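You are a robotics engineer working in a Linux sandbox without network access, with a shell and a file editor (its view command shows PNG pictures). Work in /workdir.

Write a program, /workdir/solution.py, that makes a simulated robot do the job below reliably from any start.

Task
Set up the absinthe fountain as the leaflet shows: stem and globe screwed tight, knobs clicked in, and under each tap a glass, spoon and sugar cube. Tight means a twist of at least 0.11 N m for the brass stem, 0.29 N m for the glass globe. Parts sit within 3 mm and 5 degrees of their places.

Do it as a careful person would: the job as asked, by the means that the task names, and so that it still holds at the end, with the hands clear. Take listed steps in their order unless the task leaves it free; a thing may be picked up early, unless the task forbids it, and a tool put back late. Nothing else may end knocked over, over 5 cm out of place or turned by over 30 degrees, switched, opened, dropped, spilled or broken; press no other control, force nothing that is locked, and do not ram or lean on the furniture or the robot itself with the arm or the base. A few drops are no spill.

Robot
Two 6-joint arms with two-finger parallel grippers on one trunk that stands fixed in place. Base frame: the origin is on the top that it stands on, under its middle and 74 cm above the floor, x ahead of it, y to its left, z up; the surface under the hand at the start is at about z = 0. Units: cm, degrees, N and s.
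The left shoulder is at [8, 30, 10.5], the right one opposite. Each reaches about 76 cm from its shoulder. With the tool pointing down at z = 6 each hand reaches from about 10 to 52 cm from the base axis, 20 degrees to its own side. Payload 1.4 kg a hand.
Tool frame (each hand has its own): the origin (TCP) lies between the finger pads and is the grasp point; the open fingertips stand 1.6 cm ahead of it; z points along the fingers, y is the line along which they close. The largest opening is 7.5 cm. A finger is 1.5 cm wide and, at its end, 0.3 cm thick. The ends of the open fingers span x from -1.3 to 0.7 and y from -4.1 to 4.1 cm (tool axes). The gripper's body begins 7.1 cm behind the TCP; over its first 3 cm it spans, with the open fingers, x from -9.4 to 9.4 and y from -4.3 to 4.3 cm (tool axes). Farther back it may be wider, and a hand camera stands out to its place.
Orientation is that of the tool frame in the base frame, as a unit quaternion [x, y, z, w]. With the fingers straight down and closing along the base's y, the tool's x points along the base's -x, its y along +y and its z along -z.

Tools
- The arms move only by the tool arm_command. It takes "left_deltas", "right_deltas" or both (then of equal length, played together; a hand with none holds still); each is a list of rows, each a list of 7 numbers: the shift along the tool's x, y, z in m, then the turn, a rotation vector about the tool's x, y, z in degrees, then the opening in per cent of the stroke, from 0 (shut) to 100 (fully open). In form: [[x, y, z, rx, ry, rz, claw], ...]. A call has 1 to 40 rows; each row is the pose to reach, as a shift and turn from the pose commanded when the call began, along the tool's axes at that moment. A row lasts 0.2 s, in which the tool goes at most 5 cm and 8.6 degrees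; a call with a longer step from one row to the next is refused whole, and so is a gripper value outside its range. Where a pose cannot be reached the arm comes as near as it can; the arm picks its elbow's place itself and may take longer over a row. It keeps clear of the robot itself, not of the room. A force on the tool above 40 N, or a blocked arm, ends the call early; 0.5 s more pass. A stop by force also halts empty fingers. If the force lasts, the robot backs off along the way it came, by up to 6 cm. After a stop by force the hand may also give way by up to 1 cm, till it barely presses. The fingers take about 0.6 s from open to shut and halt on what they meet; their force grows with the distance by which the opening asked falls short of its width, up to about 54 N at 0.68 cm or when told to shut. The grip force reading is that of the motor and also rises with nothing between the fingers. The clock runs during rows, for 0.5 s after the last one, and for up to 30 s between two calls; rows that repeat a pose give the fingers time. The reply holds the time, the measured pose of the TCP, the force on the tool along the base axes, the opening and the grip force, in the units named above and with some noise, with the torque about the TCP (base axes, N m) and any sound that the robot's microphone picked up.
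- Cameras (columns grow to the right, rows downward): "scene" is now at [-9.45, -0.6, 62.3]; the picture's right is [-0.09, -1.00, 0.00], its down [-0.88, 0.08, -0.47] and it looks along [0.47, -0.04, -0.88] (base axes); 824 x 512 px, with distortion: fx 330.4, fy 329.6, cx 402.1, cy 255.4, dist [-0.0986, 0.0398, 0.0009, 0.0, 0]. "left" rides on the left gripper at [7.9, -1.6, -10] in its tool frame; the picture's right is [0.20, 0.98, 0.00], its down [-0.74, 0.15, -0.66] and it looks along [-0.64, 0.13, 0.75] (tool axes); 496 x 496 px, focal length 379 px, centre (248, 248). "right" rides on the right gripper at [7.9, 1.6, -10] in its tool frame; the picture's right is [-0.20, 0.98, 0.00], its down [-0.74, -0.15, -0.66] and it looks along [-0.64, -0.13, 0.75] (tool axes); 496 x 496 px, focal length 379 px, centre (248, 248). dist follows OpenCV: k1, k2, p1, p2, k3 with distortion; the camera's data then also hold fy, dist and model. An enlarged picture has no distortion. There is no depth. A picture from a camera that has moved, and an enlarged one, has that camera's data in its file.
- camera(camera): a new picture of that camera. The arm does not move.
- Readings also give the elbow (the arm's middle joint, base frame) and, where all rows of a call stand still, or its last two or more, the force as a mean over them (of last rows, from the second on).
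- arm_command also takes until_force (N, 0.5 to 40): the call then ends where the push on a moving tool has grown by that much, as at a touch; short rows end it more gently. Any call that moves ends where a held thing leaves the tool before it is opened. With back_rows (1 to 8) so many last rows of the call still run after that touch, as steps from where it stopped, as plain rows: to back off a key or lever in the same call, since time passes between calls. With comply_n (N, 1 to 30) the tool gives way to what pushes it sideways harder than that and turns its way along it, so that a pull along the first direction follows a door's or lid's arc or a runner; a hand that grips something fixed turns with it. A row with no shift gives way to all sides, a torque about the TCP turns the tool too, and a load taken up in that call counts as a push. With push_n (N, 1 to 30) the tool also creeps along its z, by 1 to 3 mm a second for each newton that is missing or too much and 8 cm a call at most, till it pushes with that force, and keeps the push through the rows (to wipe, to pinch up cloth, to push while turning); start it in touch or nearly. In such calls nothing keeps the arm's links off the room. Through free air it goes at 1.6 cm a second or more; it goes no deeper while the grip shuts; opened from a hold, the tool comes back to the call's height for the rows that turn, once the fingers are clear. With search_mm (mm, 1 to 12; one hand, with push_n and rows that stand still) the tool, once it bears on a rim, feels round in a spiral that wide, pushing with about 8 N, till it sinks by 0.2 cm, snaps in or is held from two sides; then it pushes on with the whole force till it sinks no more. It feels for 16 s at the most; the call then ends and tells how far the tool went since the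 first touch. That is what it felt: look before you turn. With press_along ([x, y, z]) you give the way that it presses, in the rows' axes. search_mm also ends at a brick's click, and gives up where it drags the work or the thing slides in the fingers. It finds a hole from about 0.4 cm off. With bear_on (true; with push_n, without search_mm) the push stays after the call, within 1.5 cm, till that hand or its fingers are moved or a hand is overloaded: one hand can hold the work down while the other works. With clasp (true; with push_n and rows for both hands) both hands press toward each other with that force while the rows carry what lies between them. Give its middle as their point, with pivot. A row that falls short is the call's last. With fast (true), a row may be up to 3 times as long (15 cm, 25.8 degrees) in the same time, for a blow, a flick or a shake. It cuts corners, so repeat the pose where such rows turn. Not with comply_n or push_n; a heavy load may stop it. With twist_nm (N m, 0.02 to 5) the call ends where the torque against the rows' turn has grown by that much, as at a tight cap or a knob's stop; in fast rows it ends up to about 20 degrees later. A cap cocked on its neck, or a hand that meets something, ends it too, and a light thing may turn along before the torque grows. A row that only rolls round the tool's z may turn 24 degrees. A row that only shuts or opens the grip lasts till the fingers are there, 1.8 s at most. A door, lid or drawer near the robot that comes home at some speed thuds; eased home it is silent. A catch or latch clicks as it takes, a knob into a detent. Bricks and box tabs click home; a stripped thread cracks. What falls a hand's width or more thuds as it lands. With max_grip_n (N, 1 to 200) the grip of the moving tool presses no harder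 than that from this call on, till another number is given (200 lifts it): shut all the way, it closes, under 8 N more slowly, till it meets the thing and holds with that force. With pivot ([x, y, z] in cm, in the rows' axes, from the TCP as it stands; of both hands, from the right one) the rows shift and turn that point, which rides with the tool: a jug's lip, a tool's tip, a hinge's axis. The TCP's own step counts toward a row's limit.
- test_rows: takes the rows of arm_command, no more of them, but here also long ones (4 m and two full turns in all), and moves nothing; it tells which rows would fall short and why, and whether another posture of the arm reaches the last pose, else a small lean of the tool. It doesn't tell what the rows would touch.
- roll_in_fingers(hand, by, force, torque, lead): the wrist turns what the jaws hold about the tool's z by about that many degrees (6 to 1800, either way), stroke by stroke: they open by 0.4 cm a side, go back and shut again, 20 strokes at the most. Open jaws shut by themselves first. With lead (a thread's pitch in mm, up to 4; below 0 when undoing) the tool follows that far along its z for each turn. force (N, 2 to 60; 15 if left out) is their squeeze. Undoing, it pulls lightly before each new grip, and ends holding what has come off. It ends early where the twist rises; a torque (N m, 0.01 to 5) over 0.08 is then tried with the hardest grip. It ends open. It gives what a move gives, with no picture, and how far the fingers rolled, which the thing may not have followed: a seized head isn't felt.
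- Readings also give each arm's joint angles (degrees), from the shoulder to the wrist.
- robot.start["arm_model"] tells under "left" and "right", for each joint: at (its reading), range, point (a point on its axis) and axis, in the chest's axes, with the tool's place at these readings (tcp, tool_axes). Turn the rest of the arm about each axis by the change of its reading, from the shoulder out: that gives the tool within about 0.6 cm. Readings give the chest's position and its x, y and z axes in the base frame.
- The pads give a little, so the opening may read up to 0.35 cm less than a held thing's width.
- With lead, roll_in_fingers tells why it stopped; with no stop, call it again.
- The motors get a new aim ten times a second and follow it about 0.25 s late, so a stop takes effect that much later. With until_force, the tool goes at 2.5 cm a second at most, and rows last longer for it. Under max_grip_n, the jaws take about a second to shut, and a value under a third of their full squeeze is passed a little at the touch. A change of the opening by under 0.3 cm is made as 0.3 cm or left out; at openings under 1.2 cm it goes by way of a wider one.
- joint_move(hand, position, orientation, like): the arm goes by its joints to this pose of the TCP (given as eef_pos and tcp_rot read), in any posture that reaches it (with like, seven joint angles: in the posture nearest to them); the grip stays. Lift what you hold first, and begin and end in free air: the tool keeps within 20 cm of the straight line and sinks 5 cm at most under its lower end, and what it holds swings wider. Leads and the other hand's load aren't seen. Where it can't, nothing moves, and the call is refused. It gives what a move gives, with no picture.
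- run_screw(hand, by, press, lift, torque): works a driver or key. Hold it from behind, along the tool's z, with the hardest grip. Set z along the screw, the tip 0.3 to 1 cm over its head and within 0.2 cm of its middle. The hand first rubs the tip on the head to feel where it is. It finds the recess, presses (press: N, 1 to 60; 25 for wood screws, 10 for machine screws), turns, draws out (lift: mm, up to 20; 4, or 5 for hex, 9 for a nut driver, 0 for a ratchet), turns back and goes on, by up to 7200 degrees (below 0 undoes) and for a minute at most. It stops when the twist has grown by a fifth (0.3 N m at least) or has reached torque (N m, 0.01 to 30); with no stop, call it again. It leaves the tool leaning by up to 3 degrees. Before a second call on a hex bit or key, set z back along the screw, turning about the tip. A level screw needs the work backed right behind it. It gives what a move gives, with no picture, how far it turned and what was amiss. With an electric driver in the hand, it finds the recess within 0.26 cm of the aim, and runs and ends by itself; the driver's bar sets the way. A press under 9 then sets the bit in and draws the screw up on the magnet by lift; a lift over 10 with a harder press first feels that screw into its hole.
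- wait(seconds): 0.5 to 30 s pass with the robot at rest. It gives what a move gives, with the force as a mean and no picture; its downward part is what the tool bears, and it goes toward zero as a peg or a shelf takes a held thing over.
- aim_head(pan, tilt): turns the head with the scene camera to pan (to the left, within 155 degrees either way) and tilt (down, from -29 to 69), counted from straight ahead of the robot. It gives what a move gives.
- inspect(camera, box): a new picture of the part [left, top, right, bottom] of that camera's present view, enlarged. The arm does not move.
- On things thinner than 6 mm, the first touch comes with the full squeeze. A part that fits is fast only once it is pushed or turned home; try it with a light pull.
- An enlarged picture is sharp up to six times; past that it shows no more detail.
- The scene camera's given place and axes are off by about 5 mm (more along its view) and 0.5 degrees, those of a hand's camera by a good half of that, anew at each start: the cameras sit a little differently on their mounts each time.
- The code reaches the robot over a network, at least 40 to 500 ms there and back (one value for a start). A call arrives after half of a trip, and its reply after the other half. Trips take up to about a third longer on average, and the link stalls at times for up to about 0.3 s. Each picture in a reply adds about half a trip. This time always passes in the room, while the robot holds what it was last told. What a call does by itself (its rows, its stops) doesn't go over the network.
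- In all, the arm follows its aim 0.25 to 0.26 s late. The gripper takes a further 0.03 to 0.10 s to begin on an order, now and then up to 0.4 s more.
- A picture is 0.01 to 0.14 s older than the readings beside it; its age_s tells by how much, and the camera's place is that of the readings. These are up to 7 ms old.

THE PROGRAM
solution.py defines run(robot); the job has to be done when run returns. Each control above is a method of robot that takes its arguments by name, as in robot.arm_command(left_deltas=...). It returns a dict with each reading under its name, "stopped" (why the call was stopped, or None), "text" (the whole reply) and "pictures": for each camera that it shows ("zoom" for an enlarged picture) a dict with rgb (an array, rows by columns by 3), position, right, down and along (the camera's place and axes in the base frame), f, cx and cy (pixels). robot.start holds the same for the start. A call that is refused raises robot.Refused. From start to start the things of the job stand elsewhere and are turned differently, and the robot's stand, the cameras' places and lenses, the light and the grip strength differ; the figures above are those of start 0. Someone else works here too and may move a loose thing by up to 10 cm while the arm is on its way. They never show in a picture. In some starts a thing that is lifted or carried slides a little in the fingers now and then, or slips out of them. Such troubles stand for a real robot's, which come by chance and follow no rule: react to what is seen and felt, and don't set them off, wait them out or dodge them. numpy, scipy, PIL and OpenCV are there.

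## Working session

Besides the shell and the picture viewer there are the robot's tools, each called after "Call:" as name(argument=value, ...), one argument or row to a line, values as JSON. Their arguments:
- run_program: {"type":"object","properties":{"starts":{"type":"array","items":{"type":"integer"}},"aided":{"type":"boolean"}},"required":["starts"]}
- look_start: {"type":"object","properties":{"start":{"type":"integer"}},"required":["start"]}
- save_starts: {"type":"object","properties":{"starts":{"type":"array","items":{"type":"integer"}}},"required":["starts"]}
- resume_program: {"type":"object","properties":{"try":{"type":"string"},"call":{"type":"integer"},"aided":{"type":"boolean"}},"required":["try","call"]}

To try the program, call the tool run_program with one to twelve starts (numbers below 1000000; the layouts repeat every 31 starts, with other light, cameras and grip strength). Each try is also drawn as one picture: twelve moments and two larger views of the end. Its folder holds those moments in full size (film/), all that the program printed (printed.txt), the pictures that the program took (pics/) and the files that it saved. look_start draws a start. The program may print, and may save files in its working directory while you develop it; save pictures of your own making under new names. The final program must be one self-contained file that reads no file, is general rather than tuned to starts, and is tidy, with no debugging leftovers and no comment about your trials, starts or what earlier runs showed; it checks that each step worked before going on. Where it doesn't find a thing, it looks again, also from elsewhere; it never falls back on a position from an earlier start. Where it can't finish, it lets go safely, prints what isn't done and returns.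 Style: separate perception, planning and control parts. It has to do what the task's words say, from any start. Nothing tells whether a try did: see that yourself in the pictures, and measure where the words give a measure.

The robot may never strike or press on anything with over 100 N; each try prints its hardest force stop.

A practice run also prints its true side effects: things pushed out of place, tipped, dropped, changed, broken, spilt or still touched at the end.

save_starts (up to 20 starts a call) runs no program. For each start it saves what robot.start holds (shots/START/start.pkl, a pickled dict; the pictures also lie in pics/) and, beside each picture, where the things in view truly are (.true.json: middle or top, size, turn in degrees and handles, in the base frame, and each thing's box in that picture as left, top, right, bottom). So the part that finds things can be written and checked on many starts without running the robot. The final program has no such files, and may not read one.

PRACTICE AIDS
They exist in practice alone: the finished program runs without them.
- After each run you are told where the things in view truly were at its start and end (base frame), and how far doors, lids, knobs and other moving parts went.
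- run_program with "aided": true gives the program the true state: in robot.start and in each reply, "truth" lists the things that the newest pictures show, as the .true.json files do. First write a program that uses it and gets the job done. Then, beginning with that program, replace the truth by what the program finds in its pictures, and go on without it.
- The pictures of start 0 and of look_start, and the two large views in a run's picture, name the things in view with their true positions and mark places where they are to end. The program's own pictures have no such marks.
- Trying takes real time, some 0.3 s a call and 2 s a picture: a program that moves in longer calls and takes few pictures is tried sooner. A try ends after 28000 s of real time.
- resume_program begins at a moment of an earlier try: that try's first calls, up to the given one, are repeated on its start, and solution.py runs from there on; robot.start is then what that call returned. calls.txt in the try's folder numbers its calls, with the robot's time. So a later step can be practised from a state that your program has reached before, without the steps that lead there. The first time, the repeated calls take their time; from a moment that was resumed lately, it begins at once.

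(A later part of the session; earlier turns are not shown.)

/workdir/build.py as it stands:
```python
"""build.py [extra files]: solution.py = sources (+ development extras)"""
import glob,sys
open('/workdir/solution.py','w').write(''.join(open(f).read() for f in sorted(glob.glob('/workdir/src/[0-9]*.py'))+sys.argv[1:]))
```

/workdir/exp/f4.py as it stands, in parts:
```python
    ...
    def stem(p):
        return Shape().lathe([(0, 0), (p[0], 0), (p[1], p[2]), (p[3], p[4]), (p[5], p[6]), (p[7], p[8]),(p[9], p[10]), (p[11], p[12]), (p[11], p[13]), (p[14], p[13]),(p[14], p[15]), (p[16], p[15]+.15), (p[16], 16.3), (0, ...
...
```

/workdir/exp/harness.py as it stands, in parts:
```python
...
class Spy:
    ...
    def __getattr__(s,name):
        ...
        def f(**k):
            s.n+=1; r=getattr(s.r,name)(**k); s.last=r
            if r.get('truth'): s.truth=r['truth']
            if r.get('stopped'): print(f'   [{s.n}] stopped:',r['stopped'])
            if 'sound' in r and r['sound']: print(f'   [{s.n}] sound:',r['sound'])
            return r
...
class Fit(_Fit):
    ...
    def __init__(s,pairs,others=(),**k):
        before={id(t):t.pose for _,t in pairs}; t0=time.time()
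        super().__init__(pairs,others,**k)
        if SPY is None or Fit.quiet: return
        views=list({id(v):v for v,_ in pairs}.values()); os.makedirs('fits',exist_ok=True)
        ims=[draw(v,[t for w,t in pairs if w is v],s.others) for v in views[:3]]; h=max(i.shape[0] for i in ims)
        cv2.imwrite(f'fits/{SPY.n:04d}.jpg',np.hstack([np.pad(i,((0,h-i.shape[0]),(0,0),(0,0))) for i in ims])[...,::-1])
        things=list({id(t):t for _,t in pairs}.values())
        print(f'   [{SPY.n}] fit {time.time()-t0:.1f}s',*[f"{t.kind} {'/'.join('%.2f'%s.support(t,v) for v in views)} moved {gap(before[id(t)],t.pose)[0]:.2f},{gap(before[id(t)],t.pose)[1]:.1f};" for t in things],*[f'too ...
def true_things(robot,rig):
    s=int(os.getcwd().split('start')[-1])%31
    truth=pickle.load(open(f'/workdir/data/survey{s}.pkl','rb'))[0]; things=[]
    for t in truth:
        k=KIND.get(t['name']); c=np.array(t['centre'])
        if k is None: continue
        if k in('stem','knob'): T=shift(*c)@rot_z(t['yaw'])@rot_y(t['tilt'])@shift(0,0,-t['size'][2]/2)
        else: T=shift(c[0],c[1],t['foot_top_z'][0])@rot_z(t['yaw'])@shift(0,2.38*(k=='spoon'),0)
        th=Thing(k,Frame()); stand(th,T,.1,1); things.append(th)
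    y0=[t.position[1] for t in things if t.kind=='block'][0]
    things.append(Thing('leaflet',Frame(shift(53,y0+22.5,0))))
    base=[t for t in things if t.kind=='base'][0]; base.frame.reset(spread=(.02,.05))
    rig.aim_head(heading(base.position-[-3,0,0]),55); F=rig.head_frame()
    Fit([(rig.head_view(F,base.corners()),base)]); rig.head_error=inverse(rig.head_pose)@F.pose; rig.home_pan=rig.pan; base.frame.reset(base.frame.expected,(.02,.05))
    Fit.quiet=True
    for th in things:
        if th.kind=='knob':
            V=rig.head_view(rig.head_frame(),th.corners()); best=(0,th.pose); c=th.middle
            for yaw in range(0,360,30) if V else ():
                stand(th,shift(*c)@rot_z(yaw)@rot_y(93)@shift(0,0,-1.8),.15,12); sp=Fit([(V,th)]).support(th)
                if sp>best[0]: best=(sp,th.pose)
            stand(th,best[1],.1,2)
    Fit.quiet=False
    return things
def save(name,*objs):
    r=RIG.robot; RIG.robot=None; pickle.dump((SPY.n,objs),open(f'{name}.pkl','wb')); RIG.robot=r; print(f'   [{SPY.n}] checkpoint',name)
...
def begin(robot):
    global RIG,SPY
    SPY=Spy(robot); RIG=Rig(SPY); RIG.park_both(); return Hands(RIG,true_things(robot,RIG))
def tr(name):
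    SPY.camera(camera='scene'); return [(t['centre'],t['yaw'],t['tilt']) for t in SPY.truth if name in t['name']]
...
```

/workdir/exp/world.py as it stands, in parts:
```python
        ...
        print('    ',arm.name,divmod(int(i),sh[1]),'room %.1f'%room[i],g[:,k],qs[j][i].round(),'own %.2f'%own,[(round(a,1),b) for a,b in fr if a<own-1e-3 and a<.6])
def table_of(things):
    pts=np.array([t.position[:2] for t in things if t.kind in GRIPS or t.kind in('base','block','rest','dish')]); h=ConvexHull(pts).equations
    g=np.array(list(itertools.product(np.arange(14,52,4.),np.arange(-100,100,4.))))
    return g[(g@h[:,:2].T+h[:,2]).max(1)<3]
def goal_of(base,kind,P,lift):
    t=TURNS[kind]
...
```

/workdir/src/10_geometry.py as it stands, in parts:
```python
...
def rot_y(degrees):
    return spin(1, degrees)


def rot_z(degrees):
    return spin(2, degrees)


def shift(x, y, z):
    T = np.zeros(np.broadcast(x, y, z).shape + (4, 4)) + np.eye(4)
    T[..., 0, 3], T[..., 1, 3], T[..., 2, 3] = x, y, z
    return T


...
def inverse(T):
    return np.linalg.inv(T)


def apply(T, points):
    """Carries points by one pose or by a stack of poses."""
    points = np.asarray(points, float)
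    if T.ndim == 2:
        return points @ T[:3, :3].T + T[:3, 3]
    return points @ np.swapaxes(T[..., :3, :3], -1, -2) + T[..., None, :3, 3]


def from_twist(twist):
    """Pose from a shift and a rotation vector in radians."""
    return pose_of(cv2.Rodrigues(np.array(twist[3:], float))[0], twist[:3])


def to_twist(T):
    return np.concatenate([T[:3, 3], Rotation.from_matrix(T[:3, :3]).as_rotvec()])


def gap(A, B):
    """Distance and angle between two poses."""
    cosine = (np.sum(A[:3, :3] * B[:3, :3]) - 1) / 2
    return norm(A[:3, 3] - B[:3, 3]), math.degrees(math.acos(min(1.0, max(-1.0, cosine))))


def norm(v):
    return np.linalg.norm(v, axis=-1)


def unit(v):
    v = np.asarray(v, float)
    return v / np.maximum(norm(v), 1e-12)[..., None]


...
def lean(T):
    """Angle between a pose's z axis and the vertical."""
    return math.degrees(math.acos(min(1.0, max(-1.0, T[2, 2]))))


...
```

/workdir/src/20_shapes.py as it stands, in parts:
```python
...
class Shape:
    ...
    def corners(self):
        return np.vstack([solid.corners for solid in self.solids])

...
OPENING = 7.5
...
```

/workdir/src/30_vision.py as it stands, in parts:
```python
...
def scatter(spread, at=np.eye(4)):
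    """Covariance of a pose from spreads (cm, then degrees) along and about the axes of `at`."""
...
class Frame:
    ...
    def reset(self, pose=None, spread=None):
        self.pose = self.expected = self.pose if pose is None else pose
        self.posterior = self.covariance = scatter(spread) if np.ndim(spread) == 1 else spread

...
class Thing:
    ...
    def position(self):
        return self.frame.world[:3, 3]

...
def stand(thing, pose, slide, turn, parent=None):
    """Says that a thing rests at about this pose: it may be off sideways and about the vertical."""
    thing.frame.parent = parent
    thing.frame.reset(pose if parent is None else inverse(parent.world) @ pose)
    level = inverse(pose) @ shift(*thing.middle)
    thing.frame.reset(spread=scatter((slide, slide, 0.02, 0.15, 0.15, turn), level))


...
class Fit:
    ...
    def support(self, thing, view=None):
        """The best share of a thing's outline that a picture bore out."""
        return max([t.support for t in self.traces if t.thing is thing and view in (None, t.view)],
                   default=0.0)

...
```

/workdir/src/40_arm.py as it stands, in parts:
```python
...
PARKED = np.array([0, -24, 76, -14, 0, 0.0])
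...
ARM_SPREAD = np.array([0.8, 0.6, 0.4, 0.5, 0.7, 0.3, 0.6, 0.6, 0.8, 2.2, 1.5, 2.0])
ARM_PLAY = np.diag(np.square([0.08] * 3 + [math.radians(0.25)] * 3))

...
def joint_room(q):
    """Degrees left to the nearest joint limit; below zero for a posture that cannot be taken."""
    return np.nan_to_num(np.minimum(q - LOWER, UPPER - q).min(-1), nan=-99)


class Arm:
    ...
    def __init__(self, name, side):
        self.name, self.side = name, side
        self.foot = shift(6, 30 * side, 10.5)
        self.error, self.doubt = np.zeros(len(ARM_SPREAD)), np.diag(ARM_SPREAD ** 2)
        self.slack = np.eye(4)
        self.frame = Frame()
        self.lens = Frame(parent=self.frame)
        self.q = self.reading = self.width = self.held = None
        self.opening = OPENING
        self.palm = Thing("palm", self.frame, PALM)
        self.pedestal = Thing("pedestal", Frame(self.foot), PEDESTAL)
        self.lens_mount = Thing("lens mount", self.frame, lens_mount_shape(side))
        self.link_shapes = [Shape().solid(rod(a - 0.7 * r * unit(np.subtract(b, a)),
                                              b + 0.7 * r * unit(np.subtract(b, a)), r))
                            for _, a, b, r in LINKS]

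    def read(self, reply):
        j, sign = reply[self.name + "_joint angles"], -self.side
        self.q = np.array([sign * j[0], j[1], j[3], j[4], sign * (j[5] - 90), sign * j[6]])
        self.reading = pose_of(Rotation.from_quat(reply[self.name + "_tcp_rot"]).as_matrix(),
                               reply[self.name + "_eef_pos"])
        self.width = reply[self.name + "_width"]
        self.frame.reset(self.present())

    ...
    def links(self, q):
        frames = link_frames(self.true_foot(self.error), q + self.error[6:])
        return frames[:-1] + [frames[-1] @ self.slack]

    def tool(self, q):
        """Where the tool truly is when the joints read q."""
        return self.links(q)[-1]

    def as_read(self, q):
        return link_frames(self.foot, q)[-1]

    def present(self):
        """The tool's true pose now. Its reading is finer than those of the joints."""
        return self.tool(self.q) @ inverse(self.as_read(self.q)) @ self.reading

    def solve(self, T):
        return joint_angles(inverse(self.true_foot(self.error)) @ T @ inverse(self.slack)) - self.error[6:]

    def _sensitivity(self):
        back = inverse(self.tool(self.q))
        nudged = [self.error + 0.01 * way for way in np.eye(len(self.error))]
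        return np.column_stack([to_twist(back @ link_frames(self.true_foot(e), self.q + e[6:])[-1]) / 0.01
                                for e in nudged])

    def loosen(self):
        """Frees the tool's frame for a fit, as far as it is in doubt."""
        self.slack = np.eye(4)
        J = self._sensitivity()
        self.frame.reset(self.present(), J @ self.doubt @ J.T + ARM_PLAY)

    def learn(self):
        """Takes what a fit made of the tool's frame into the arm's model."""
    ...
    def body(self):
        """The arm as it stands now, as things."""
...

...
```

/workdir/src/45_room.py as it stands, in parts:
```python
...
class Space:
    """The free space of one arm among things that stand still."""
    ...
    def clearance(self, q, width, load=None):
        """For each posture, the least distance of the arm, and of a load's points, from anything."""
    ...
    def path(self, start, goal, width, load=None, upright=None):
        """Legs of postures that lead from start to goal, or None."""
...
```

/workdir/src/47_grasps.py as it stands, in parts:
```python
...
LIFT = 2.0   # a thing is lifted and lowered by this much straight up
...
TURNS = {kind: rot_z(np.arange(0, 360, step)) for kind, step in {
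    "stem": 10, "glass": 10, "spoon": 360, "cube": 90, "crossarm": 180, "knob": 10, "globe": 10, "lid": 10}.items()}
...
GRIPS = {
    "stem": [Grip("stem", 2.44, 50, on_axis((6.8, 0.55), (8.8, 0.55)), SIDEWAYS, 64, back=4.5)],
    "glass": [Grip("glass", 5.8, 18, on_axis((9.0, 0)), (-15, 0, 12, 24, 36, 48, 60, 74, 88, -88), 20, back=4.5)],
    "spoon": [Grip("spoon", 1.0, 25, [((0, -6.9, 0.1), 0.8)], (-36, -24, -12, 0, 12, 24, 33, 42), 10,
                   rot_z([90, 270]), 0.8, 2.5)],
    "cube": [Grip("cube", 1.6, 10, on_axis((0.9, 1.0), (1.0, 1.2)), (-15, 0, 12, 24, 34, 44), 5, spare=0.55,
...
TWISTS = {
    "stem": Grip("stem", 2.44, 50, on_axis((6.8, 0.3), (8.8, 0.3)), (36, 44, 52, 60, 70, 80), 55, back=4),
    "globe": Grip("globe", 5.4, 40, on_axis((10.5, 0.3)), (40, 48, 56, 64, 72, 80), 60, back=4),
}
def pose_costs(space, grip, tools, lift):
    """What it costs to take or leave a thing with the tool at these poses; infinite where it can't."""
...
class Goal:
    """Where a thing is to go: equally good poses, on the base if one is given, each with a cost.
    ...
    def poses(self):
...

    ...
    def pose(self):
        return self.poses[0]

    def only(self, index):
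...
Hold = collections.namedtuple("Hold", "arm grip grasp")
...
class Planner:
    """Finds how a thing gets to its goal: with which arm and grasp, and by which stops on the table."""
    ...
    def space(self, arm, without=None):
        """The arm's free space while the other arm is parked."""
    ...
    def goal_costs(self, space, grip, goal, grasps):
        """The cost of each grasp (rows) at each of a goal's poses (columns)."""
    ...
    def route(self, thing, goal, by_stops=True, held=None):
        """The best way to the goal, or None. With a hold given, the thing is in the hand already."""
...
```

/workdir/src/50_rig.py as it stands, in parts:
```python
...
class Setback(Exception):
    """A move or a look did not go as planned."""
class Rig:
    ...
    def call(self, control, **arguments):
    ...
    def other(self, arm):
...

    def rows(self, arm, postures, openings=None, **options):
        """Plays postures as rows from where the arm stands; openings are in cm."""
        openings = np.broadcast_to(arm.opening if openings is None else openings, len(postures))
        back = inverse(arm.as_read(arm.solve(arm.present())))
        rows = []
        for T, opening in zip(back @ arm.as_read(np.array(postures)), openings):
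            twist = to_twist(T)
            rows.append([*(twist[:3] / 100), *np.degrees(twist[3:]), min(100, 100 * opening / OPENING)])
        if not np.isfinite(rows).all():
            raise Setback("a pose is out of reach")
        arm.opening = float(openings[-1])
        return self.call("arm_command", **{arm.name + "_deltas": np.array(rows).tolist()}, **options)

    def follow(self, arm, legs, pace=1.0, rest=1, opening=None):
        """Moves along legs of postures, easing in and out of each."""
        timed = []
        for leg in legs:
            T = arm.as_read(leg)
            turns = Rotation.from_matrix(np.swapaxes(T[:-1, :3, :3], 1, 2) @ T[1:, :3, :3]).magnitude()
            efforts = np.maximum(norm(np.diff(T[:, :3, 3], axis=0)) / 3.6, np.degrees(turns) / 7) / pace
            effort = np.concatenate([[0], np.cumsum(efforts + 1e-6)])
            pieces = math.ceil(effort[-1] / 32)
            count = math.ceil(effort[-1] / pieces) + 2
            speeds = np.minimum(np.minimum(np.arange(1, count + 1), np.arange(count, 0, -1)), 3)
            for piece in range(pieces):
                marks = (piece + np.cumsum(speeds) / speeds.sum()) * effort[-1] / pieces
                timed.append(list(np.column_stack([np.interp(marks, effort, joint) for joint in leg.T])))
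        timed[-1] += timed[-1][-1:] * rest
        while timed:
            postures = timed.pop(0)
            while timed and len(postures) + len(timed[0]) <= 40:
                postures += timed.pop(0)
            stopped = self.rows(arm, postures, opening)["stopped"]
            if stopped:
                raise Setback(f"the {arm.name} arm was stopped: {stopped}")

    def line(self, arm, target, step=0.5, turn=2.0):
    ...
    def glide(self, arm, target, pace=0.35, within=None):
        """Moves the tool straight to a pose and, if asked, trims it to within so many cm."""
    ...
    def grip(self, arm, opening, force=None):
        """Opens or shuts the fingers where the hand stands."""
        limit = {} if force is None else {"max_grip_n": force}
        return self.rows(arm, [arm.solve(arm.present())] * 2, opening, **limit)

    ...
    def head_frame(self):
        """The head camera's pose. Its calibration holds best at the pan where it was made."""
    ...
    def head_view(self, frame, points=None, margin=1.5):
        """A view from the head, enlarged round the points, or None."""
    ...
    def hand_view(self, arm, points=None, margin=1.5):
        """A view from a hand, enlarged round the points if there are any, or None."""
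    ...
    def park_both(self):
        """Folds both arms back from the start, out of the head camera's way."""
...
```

```bash
cd /workdir; python - <<'E'
p='src/40_arm.py'; s=open(p).read()
s=s.replace('''ARM_PLAY =''','''STIFFNESS = np.array([80, 80, 80, 10, 10, 10.0])   # of the joints, in N m a radian
ARM_PLAY =''')
s=s.replace('''        self.q = self.reading = self.width = self.held = None
''','''        self.q = self.reading = self.width = self.held = self.grip = self.aim = None
''')
s=s.replace('''    def _sensitivity(self):''','''    def posture(self):
        return self.solve(self.present())

    def _screws(self, q, point):
        """How each joint (rows) shifts a point of the tool, in m, and turns the tool."""
        frames = self.links(q)
        axes = np.stack([frame[..., :3, k] for frame, k in zip(frames, (2, 1, 1, 1, 0, 2))], -2)
        levers = point - np.stack([frame[..., :3, 3] for frame in frames[:6]], -2)
        return np.concatenate([np.cross(axes, levers / 100), axes], -1)

    def pressing(self, q, point, down, twist=0):
        """What to command so that the soft joints, held at q, press down on a point and twist clockwise."""
        return q - np.degrees(self._screws(q, point) @ [0, 0, down, 0, 0, twist] / STIFFNESS)

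    def exerted(self, point):
        """The force and torque at a point that the joints' lag behind their aim stands for."""
        q = self.posture()
        return np.linalg.solve(self._screws(q, point), STIFFNESS * np.radians(self.aim - q))

    def _sensitivity(self):''')
open(p,'w').write(s)

p='src/50_rig.py'; s=open(p).read()
s=s.replace('''    def rows(self, arm, postures, openings=None, **options):
        """Plays postures as rows from where the arm stands; openings are in cm."""
        openings = np.broadcast_to(arm.opening if openings is None else openings, len(postures))
        back = inverse(arm.as_read(arm.solve(arm.present())))
''','''    def rows(self, arm, postures, openings=None, touching=False, **options):
        """Plays postures as rows; openings are in cm.

        In free air they count from where the arm stands, which makes up for its sag. After a call
        in touch with something they count from the last aim, which lies beyond what is touched.
        """
        openings = np.broadcast_to(arm.opening if openings is None else openings, len(postures))
        back = inverse(arm.as_read(self.aim(arm)))
''').replace('''        arm.opening = float(openings[-1])
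        return self.call("arm_command", **{arm.name + "_deltas": np.array(rows).tolist()}, **options)
''','''        reply = self.call("arm_command", **{arm.name + "_deltas": np.array(rows).tolist()}, **options)
        arm.opening = float(openings[-1])
        arm.aim = postures[-1] if touching and not reply["stopped"] else None
        if reply["stopped"]:
            raise Setback(f"the {arm.name} arm was stopped: {reply['stopped']}")
        return reply

    def aim(self, arm):
        return arm.posture() if arm.aim is None else arm.aim

    def ease(self, arm, posture, step=1.5, **options):
        """Brings the aim to a posture in small steps, in touch with something."""
        start = self.aim(arm)
        count = min(int(np.abs(posture - start).max() / step) + 1, 38)
        return self.rows(arm, list(np.linspace(start, posture, count + 1)[1:]) + [posture], touching=True, **options)
''').replace('''            stopped = self.rows(arm, postures, opening)["stopped"]
            if stopped:
                raise Setback(f"the {arm.name} arm was stopped: {stopped}")
''','''            self.rows(arm, postures, opening)
''').replace('''        return self.rows(arm, [arm.solve(arm.present())] * 2, opening, **limit)''','''        return self.rows(arm, [self.aim(arm)] * 2, opening, arm.aim is not None, **limit)''')
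s=s.replace('''        """Moves along legs of postures, easing in and out of each."""
''','''        """Moves along legs of postures, easing in and out of each."""
        if arm.aim is not None:
            self.ease(arm, arm.posture())
''')
open(p,'w').write(s)

p='src/47_grasps.py'; s=open(p).read()
s+='''
    def stroke(self, thing):
        """The best hold to turn an upright part clockwise, and by how many degrees at a time, or None."""
        grip, best = TWISTS[thing.kind], (np.inf, None, 0)
        for arm in self.arms:
            costs = pose_costs(self.space(arm, thing), grip, thing.pose @ grip.poses, 0.4)
            worst = np.maximum.accumulate([np.roll(costs, steps, 1) for steps in range(11)])[3:]
            total = worst + grip.costs[:, None] + 30 / np.arange(3, 11)[:, None, None]
            steps, row, turn = np.unravel_index(total.argmin(), total.shape)
            if total.min() < best[0]:
                best = total.min(), Hold(arm, grip, grip.poses[row, turn]), 10 * (steps + 3)
        return best[1:] if best[1] else None
'''
open(p,'w').write(s)
E
cat > src/55_hands.py <<'E'


# ------------------------------------------------------------------------------------------------
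# Control: looking, taking, carrying and letting go
# ------------------------------------------------------------------------------------------------

class Hands:
    """Moves things about, steered by the cameras."""

    def __init__(self, rig, planner):
        self.rig, self.planner, self.things = rig, planner, planner.things
        self.base = next(thing for thing in self.things if thing.kind == "base")
        self.calibrated = set()

    # Looking

    def look(self, arm, wanted, points=None, close=None):
        """Fits the wanted things, and with them the hand's true pose, to new pictures.

        The head's picture is enlarged round `points`; `close` adds an enlarged one from the hand.
        """
        views = [] if points is None else [self.rig.head_view(self.rig.head_frame(), points)]
        views.append(self.rig.hand_view(arm))
        if close is not None:
            views.append(self.rig.hand_view(arm, close))
        arm.loosen()
        arm.lens.reset(spread=(0.02, 0.05))
        fit = Fit([(view, thing) for view in views if view for thing in wanted], self.things)
        arm.learn()
        arm.lens.reset(arm.lens.expected)
        for thing in wanted:
            if thing.frame.covariance is not None:
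                thing.frame.reset(spread=thing.frame.posterior + 0.002 * thing.frame.covariance)
        return fit

    def calibrate(self, arm):
        """Finds the hand camera's place from the fingers, and the arm's errors from views of the base."""
        random = np.random.default_rng(0)
        count, centre = 4000, self.base.middle
        tools = (rot_z(random.uniform(-180, 180, count)) @ rot_y(random.uniform(115, 185, count))
                 @ rot_z(random.normal(0, 12, count)))
        sight = tools[:, :3, :3] @ arm.mount[:3, :3] @ unit([0, -0.33, 1])
        reach = random.uniform(24, 60, count)
        tools[:, :3, 3] = centre - reach[:, None] * sight - tools[:, :3, :3] @ arm.mount[:3, 3]
        q = arm.solve(tools)
        good = (self.planner.space(arm).clearance(q, OPENING) > 3.4) & (joint_room(q) > 6) & (sight[:, 2] < -0.3)
        q = q[good][np.argsort(reach[good])[:60]]
        visited, fingers = [], []
        for _ in range(5) if len(q) else ():
            apart = [norm(q - v) for v in visited] or [-norm(q - q.mean(0))]
            visited.append(q[np.min(apart, 0).argmax()])
            self.travel(arm, visited[-1], opening=OPENING)
            arm.lens.reset(arm.lens.pose, (0.3, 0.25))
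            view = self.rig.hand_view(arm)
            view.blockers = [arm.palm]
            if Fit([(view, arm.fingers())]).traces:
                fingers.append(to_twist(inverse(arm.mount) @ arm.lens.pose))
            arm.lens.reset(arm.mount @ from_twist(np.median(fingers or [np.zeros(6)], 0)))
            self.look(arm, [self.base])
        self.calibrated.add(arm)

    def look_in_hand(self, arm, guides=(), points=None, close=None):
        """Finds how the held thing sits in the fingers, among the things that guide it."""
        thing = arm.held
        points = thing.corners() if points is None else points
        for slide, turn in ((0.2, 4), (0.8, 15)):
            if arm.width < arm.grip.width / 2:
                break
            spread = (slide, 0.1, slide, 0.5 + turn / 4, turn, 0.5 + turn / 4)
            thing.frame.reset(spread=scatter(spread, inverse(thing.frame.pose)))
            if self.look(arm, [*guides, thing], points, close).support(thing) > 0.55:
                return
        raise Setback(f"the {thing.kind} is not seen in the hand")

    # Moving

    def travel(self, arm, goal, level=False, opening=None, pace=1.0):
        """Goes to a posture by a clear way; `level` keeps the held thing upright."""
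        load = upright = None
        width = arm.width if arm.held else max(arm.width, opening or 0)
        if arm.held:
            load = apply(arm.held.frame.pose, arm.held.shape.skin)
            upright = arm.held.frame.pose[:3, 2] if level else None
        things = [thing for thing in self.things if thing is not arm.held] + self.rig.other(arm).body()
        legs = Space(arm, things).path(arm.posture(), goal, width, load, upright)
        if legs is None:
            raise Setback(f"the {arm.name} arm has no clear way")
        self.rig.follow(arm, legs, pace, 3, opening)

    def park(self, arm):
        if norm(arm.q - PARKED) > 8:
            self.travel(arm, PARKED)

    def bring_out(self, arm):
        self.park(self.rig.other(arm))
        if arm not in self.calibrated:
            self.calibrate(arm)

    def reach(self, thing, hold):
        """Brings the open fingers round a thing."""
        arm, grip, grasp = hold
        self.travel(arm, arm.solve(thing.pose @ grasp @ shift(0, 0, -grip.back)), opening=grip.opening)
        if thing.frame.parent is None:
            stand(thing, thing.pose, 0.4, 5)
        guides = [self.base] if thing.frame.parent else []
        if self.look(arm, guides + [thing], thing.corners()).support(thing) < 0.55:
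            raise Setback(f"the {thing.kind} is not where it was")
        self.rig.glide(arm, thing.pose @ grasp @ shift(0, 0, -grip.back / 2))
        self.rig.glide(arm, thing.pose @ grasp, 0.25, 0.1)
        arm.grip = grip

    def take(self, thing, hold):
        """Takes a thing and lifts it."""
        arm, grip, _ = hold
        self.reach(thing, hold)
        self.rig.grip(arm, 0, grip.force)
        if abs(arm.width - grip.width + 0.1) > 0.45:
            raise Setback(f"the fingers did not close on the {thing.kind}")
        arm.held = thing
        thing.frame.pose, thing.frame.parent = inverse(arm.present()) @ thing.pose, arm.frame
        self.rig.glide(arm, shift(0, 0, LIFT + 0.4) @ arm.present(), within=0.4)
        self.look_in_hand(arm)

    def carry(self, arm, goal):
        """Carries the held thing to above the handiest of a goal's poses, and returns that one."""
        thing = arm.held
        grasp = inverse(thing.frame.pose)
        costs = self.planner.goal_costs(self.planner.space(arm, thing), arm.grip, goal, grasp[None])[0]
        if np.isinf(costs).all():
            raise Setback(f"the {thing.kind} cannot be put in place as it is held")
        goal = goal.only(costs.argmin())
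        level = max(lean(thing.pose), lean(goal.pose)) < 20
        self.travel(arm, arm.solve(shift(0, 0, goal.lift) @ goal.pose @ grasp), level, pace=0.7)
        return goal

    def line_up(self, arm, goal, height, guides, within=0.08):
        """Brings the held thing to this height straight above its goal, as the cameras show it."""
        thing = arm.held
        for attempt in range(8):
            points = np.vstack([thing.corners(), apply(goal.pose, thing.shape.corners)])
            self.look_in_hand(arm, guides, points)
            aim = shift(0, 0, height) @ goal.pose
            miss = norm((thing.position - aim[:3, 3]) * [1, 1, 0.3])
            if miss < within * (1 + attempt / 5) and gap(thing.pose, aim)[1] < 1.2:
                return
            self.rig.glide(arm, aim @ inverse(thing.frame.pose), 0.25, 0.06)
        raise Setback(f"the {thing.kind} could not be lined up")

    def lower(self, arm, goal, height):
        self.rig.glide(arm, shift(0, 0, height) @ goal.pose @ inverse(arm.held.frame.pose), 0.15, 0.08)

    def height_over(self, arm, goal):
        return arm.held.position[2] - goal.pose[2, 3]

    def feel_in(self, arm, goal, rim, enough):
        """Lowers the held thing into a close fit, circling under a light push wherever it catches."""
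        seat = goal.pose @ inverse(arm.held.frame.pose)
        self.rig.glide(arm, shift(0, 0, rim - 0.15) @ seat, 0.15)
        angles, radius, lead = np.linspace(0, 4 * np.pi, 17)[1:], 0.1, 0
        while radius < 0.6:
            before = self.height_over(arm, goal)
            if before < enough:
                return True
            radii = radius * np.minimum(np.minimum(angles, angles[-1] - angles) / 2, 1)
            heights = np.maximum(before - lead * angles / angles[-1], 0)
            postures = arm.solve(shift(radii * np.cos(angles), radii * np.sin(angles), heights) @ seat)
            self.rig.rows(arm, arm.pressing(postures, arm.held.position, 2), touching=True)
            sunk = before - self.height_over(arm, goal)
            radius, lead = (0.1, min(2 * sunk, 0.6)) if sunk > 0.07 else (radius + 0.12, 0)
        return False

    def let_go(self, arm, pose=None, parent=None):
        """Opens the fingers and draws the hand back. The thing is taken to rest at `pose`."""
        if arm.aim is not None:
            self.rig.ease(arm, arm.posture())
        if arm.held:
            stand(arm.held, arm.held.pose if pose is None else pose, 0.25, 4, parent)
        self.rig.rows(arm, [self.rig.aim(arm)] * 3, np.linspace(arm.width, arm.grip.opening, 4)[1:])
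        arm.held = None
        self.rig.glide(arm, arm.present() @ shift(0, 0, -arm.grip.back - 0.3), 0.3)
E
cat > exp/e9.py <<'E'
def run(robot):
    H=begin(robot); stem=[t for t in H.things if t.kind=='stem'][0]
    goal=Goal(shift(0,0,4.35)@TURNS['stem'],H.base,2.3)
    r=H.planner.route(stem,goal); arm=r.hold.arm; H.bring_out(arm); r=H.planner.route(stem,goal); arm=r.hold.arm
    H.take(stem,r.hold); g=H.carry(arm,goal)
    H.line_up(arm,g,1.15,[H.base]); print(stem.middle,lean(stem.pose),tr('stem'),H.base.position)
    save('a',H,arm,stem,g)
    for d in((0,0),(.15,0),(-.15,0),(0,.15),(0,-.15),(.2,.2),(-.2,-.2)):
        g2=Goal(shift(*d,0)@g.pose); H.line_up(arm,g2,1.15,[H.base]); n=SPY.n
        ok=H.feel_in(arm,g2,.75,.25); print(d,ok,SPY.n-n,'calls',stem.position-g.pose[:3,3],tr('stem'),tr('marble'),arm.aim is not None and arm.exerted(stem.position))
        H.rig.glide(arm,shift(0,0,1.6)@g.pose@inverse(stem.frame.pose))
E
python - <<'E'
p='/workdir/exp/harness.py'; s=open(p).read()
s=s.replace("RIG.park_both(); return Hands(RIG,true_things(robot,RIG))","RIG.park_both(); things=true_things(robot,RIG); return Hands(RIG,Planner(RIG.arms,things,table_of(things),RIG.head_pose[:3,3]))")
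s=s.replace("def save(","""def table_of(things):
    pts=np.array([t.position[:2] for t in things if t.kind in GRIPS or t.kind in('base','block','rest','dish')]); h=ConvexHull(pts).equations
    g=np.array(list(itertools.product(np.arange(14,52,4.),np.arange(-100,100,4.))))
    return g[(g@h[:,:2].T+h[:,2]).max(1)<3]
def save(""")
s=s.replace("""            if 'sound' in r and r['sound']: print(f'   [{s.n}] sound:',r['sound'])""","""            x=[l for l in r.get('text','').split('\\n') if l and not l.startswith(('left_','right_','left joints','right joints','chest','head','time','stopped'))]
            if x and name=='arm_command': print(f'   [{s.n}] NOTE',x)""")
s=s.replace("base.frame.reset(base.frame.expected,(.02,.05))","stand(base,base.frame.expected,.01,.03)")
s=s.replace("""        print(f'   [{SPY.n}] fit""","""        print(file=open('fits.txt','a'),*[f'   [{SPY.n}] fit""").replace("{time.time()-t0:.1f}s',*[","{time.time()-t0:.1f}s'],*[")
open(p,'w').write(s)
E
python build.py exp/harness.py exp/e9.py
```

```text
(no output)
```

Call:
run_program(
  starts=[3],
  aided=true,
)

```text
start 3: the program ran to its end; ended at 220 s after 156 calls; force stops 0; side effects: fountain stem is still touched; picture: runs/021_start3/film.png
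truly, at the start (base frame, cm): marble base middle [32.7, -6.1, 2.6], turned -89.0 degrees; brass crossarm middle [34.8, -46.6, 1.5], turned 7.0 degrees; brass lid middle [36.7, 31.8, 1.9], turned 31.0 degrees; absinthe glass middle [25.1, 15.1, 5.0], turned 17.0 degrees; slotted spoon middle [42.9, -18.2, 1.7], turned 5.0 degrees; sugar cube middle [44.8, -0.2, 1.2], turned -83.0 degrees; absinthe glass middle [25.8, 34.2, 5.0], turned 7.0 degrees; slotted spoon middle [48.7, -17.7, 1.7], turned 5.0 degrees; sugar cube middle [45.8, -4.5, 1.2], turned -73.0 degrees; brass stem middle [22.6, -20.9, 1.5], turned 87.0 degrees; green tap knob middle [15.5, -10.3, 0.9], turned -121.0 degrees; green tap knob middle [26.3, -35.9, 0.9], turned -55.0 degrees; glass globe middle [45.7, 15.4, 5.6], turned 15.0 degrees; small wooden block middle [40.5, -31.5, 1.0], turned 0.0 degrees; spoon rest middle [45.7, -16.6, 0.8], turned -85.0 degrees; pick block middle [33.5, 51.0, 1.3], turned 0.0 degrees
truly, at the end (base frame, cm): marble base middle [32.3, -6.4, 2.6], turned -88.0 degrees; brass lid middle [36.7, 31.8, 1.9], turned 31.0 degrees; absinthe glass middle [25.1, 15.1, 5.0], turned 17.0 degrees; sugar cube middle [44.8, -0.2, 1.2], turned -83.0 degrees; absinthe glass middle [25.8, 34.2, 5.0], turned 7.0 degrees; sugar cube middle [45.8, -4.5, 1.2], turned -73.0 degrees; brass stem middle [32.4, -6.2, 13.7], turned -138.0 degrees; green tap knob middle [15.5, -10.3, 0.9], turned -121.0 degrees; green tap knob middle [26.3, -35.9, 0.9], turned -55.0 degrees; glass globe middle [45.7, 15.4, 5.6], turned 15.0 degrees; sugar dish middle [45.3, -2.3, 0.4], turned -78.0 degrees; fountain leaflet middle [63.9, -7.4, 13.3], turned -92.0 degrees
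[32.74 -6.09 13.68] 0.27265637985676683 [([32.7, -6.1, 13.8], -138.0, 0)] [32.7  -6.09  0.  ]
   [50] checkpoint a
(0, 0) True 3 calls [-0.   -0.05 -0.13] [([32.7, -6.1, 12.5], -138.0, 0)] [([32.7, -6.1, 2.6], -89.0, 0)] [-0.28 -1.34 -1.2   0.2   0.07  0.13]
(0.15, 0) True 3 calls [-0.05 -0.18 -0.09] [([32.6, -6.2, 12.5], -137.0, 0)] [([32.6, -6.2, 2.6], -89.0, 0)] [-0.81  0.42 -4.65  0.45 -0.64 -0.24]
(-0.15, 0) True 3 calls [-0.06 -0.06 -0.03] [([32.5, -6.2, 12.5], -139.0, 0)] [([32.5, -6.2, 2.6], -88.0, 0)] [-0.03 -2.92 -1.48  0.58  0.07  0.38]
(0, 0.15) True 3 calls [-0.07 -0.07  0.  ] [([32.6, -6.3, 12.5], -138.0, 0)] [([32.5, -6.3, 2.6], -88.0, 0)] [-0.79  1.81  3.7  -1.14  0.81 -0.33]
(0, -0.15) True 3 calls [-0.04 -0.13 -0.05] [([32.5, -6.3, 12.5], -138.0, 0)] [([32.5, -6.3, 2.6], -88.0, 0)] [ 0.35 -1.07 -1.62  0.2   0.14  0.11]
(0.2, 0.2) True 7 calls [-0.03 -0.06 -0.04] [([32.5, -6.3, 12.6], -138.0, 0)] [([32.4, -6.3, 2.6], -88.0, 0)] [ 4.73  5.51  5.91 -2.33  2.42 -0.23]
(-0.2, -0.2) True 4 calls [ 0.02 -0.04 -0.02] [([32.4, -6.3, 12.5], -139.0, 0)] [([32.4, -6.3, 2.6], -88.0, 0)] [-1.08 -2.55  0.09  0.19  0.15  0.22]
```

```bash
cd /workdir; python - <<'E'
p='src/55_hands.py'; s=open(p).read()
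s=s.replace('''            radius, lead = (0.1, min(2 * sunk, 0.6)) if sunk > 0.07 else (radius + 0.12, 0)
''','''            radius, lead = (0.06, min(2 * sunk, 0.6)) if sunk > 0.07 else (radius + 0.12, 0)
            if sunk > 0.07 and before - sunk < rim - 0.25:
                seat = shift(0, 0, sunk - before) @ arm.present()
''')
open(p,'w').write(s)
E
cat > exp/e10.py <<'E'
def strokes(H,thing,force,count,hold=None,span=None,verbose=True):
    rig=H.rig
    if hold is None:
        hold,span=H.planner.stroke(thing); print('stroke',hold.arm.name,span,hold.grasp[:3,3],lean(hold.grasp)); H.bring_out(hold.arm); H.reach(thing,hold)
    arm=hold.arm; n=arm.name
    angles=np.linspace(0,span,span//6+1); path=arm.solve(thing.pose@rot_z(-angles)@hold.grasp); axis=apply(thing.pose,[0,0,hold.grasp[2,3]])
    for i in range(count):
        r0=rig.rows(arm,[path[0]],0,True,max_grip_n=force); e0=arm.exerted(axis)
        r=rig.rows(arm,list(path[1:])+[path[-1]],0,True); e=arm.exerted(axis)
        SPY.camera(camera=n); t=[(v['centre'],v['yaw'],v['tilt']) for v in SPY.truth if thing.kind in v['name'] or 'marble' in v['name']]
        print(f'[{SPY.n}]',i,r0[n+'_finger_force'],r[n+'_finger_force'],e0[:3].round(0),e.round(2),r[n+'_contact_force'],r[n+'_torque'][2],t)
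        rig.rows(arm,[path[-1]]*2+list(path[::-1][1:])+[path[0]],hold.grip.opening,True)
    return hold,span
def run(robot):
    H,arm,stem,g=load('021_start3/a.pkl',robot)
    ok=H.feel_in(arm,g,.75,.25); print(ok,arm.exerted(stem.position),SPY.last['right_contact_force'],SPY.last['right_torque'])
    H.let_go(arm,g.pose,H.base.frame); print(tr('stem'),tr('marble'))
    stand(stem,g.pose,.02,.1,H.base.frame)
    hold,span=strokes(H,stem,25,15)
    save('a',H,arm,stem,g,hold,span)
E
python build.py exp/harness.py exp/e10.py
```

```text
(no output)
```

Call:
resume_program(
  try="021_start3",
  call=50,
  aided=true,
)

```text
start 3: the program ran to its end; ended at 288 s after 93 calls; force stops 0; side effects: none; picture: runs/022_start3/film.png
truly, at the start (base frame, cm): marble base middle [32.7, -6.1, 2.6], turned -89.0 degrees; brass crossarm middle [34.8, -46.6, 1.5], turned 7.0 degrees; brass lid middle [36.7, 31.8, 1.9], turned 31.0 degrees; absinthe glass middle [25.1, 15.1, 5.0], turned 17.0 degrees; slotted spoon middle [42.9, -18.2, 1.7], turned 5.0 degrees; sugar cube middle [44.8, -0.2, 1.2], turned -83.0 degrees; absinthe glass middle [25.8, 34.2, 5.0], turned 7.0 degrees; slotted spoon middle [48.7, -17.7, 1.7], turned 5.0 degrees; sugar cube middle [45.8, -4.5, 1.2], turned -73.0 degrees; brass stem middle [22.6, -20.9, 1.5], turned 87.0 degrees; green tap knob middle [15.5, -10.3, 0.9], turned -121.0 degrees; green tap knob middle [26.3, -35.9, 0.9], turned -55.0 degrees; glass globe middle [45.7, 15.4, 5.6], turned 15.0 degrees; small wooden block middle [40.5, -31.5, 1.0], turned 0.0 degrees; spoon rest middle [45.7, -16.6, 0.8], turned -85.0 degrees; pick block middle [33.5, 51.0, 1.3], turned 0.0 degrees
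truly, at the end (base frame, cm): marble base middle [32.5, -6.0, 2.6], turned -90.0 degrees; brass crossarm middle [34.8, -46.6, 1.5], turned 7.0 degrees; brass lid middle [36.7, 31.8, 1.9], turned 31.0 degrees; absinthe glass middle [25.1, 15.1, 5.0], turned 17.0 degrees; slotted spoon middle [42.9, -18.2, 1.7], turned 5.0 degrees; absinthe glass middle [25.8, 34.2, 5.0], turned 7.0 degrees; slotted spoon middle [48.7, -17.7, 1.7], turned 5.0 degrees; brass stem middle [32.5, -6.0, 12.2], turned -140.0 degrees; green tap knob middle [15.5, -10.3, 0.9], turned -121.0 degrees; green tap knob middle [26.3, -35.9, 0.9], turned -55.0 degrees; spoon rest middle [45.7, -16.6, 0.8], turned -85.0 degrees; small wooden block middle [40.5, -31.5, 1.0], turned 0.0 degrees; fountain leaflet middle [63.9, -7.4, 13.3], turned -92.0 degrees
 -0.08, -0.06]
[([32.7, -6.1, 12.5], -139.0, 0)] [([32.7, -6.1, 2.6], -89.0, 0)]
stroke left 100 [-0.18  0.15  6.98] 128.0
[86] 0 19.4 25.3 [-1.  5. -3.] [ 2.32 -0.72  0.48  0.31  0.43 -0.51] [-2.2, 1.1, -0.3] 0.04 [([32.7, -6.1, 2.6], -89.0, 0), ([32.7, -6.1, 12.5], 122.0, 0)]
[90] 1 25.1 25.1 [-1.  3. -2.] [ 1.42  0.17 -0.2   0.05  0.23 -0.36] [-1.7, 0.4, 0.1] 0.01 [([32.7, -6.1, 2.6], -89.0, 0), ([32.7, -6.1, 12.5], 22.0, 0)]
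[94] 2 24.6 25.3 [-2.  8. -5.] [ 2.09  0.08  0.3   0.25  0.36 -0.52] [-3.0, 0.8, 0.2] 0.04 [([32.7, -6.1, 2.6], -89.0, 0), ([32.7, -6.1, 12.4], -78.0, 0)]
[98] 3 24.7 24.8 [-1.  2. -2.] [ 0.63  0.79 -0.33 -0.05  0.08 -0.23] [-1.7, 0.5, 0.2] 0.04 [([32.7, -6.1, 2.6], -89.0, 0), ([32.7, -6.1, 12.4], -177.0, 0)]
[102] 4 25.0 24.7 [-1.  3. -2.] [ 5.56 -1.23  2.46  1.15  0.92 -1.3 ] [-3.3, -0.9, -0.5] 0.09 [([32.7, -6.1, 2.6], -89.0, 0), ([32.7, -6.1, 12.4], 83.0, 0)]
[106] 5 25.6 25.7 [-2.  5. -4.] [ 3.31 -0.3   0.6   0.47  0.53 -0.8 ] [-2.4, 0.4, -0.7] 0.01 [([32.7, -6.1, 2.6], -89.0, 0), ([32.7, -6.1, 12.3], -16.0, 0)]
[110] 6 24.7 24.7 [-3.  8. -5.] [ 0.77  1.29 -0.05 -0.09  0.12 -0.26] [-1.7, -1.2, 0.5] 0.06 [([32.7, -6.1, 2.6], -89.0, 0), ([32.7, -6.1, 12.3], -116.0, 0)]
[114] 7 25.2 25.1 [-1.  5. -3.] [ 2.23  0.29  0.39  0.24  0.36 -0.59] [-2.2, 1.2, -0.2] 0.02 [([32.7, -6.1, 2.6], -89.0, 0), ([32.7, -6.1, 12.3], 144.0, 0)]
[118] 8 24.9 25.0 [-1.  3. -3.] [ 4.34 -1.23  1.38  0.82  0.72 -1.02] [-6.2, 2.1, 0.0] 0.1 [([32.7, -6.1, 2.6], -89.0, 0), ([32.7, -6.1, 12.2], 45.0, 0)]
[122] 9 25.2 24.9 [-2.  8. -5.] [ 3.66 -0.32  0.68  0.49  0.6  -0.86] [-2.1, -1.4, -0.3] 0.03 [([32.7, -6.1, 2.6], -89.0, 0), ([32.7, -6.1, 12.2], -55.0, 0)]
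[126] 10 25.4 24.2 [-1.  4. -3.] [ 2.12  1.24 -0.26  0.04  0.27 -0.69] [-3.2, -0.5, 1.3] 0.33 [([32.7, -6.1, 2.6], -89.0, 0), ([32.7, -6.1, 12.2], -139.0, 0)]
[130] 11 25.2 24.4 [-2.  4. -3.] [ 2.26  2.47 -0.58 -0.19  0.28 -0.73] [1.7, -3.7, 0.3] 0.24 [([32.7, -6.1, 2.6], -89.0, 0), ([32.7, -6.1, 12.2], -139.0, 0)]
[134] 12 24.6 23.8 [-1.  4. -3.] [ 6.94 -0.01  2.12  1.06  1.1  -1.69] [-1.3, -2.5, 1.3] 0.19 [([32.7, -6.1, 2.6], -89.0, 0), ([32.7, -6.1, 12.2], -139.0, 0)]
[138] 13 25.5 24.2 [-0.  1. -2.] [ 4.41  0.99  1.22  0.63  0.64 -1.14] [-2.2, -2.9, 0.5] 0.2 [([32.7, -6.1, 2.6], -89.0, 0), ([32.7, -6.1, 12.2], -139.0, 0)]
[142] 14 25.2 22.9 [-2.  6. -4.] [ 6.83  1.22  2.79  1.04  1.01 -1.55] [-2.5, -4.3, 0.4] 0.15 [([32.5, -6.0, 2.6], -90.0, 0), ([32.5, -6.0, 12.2], -140.0, 0)]
   [143] checkpoint a
```

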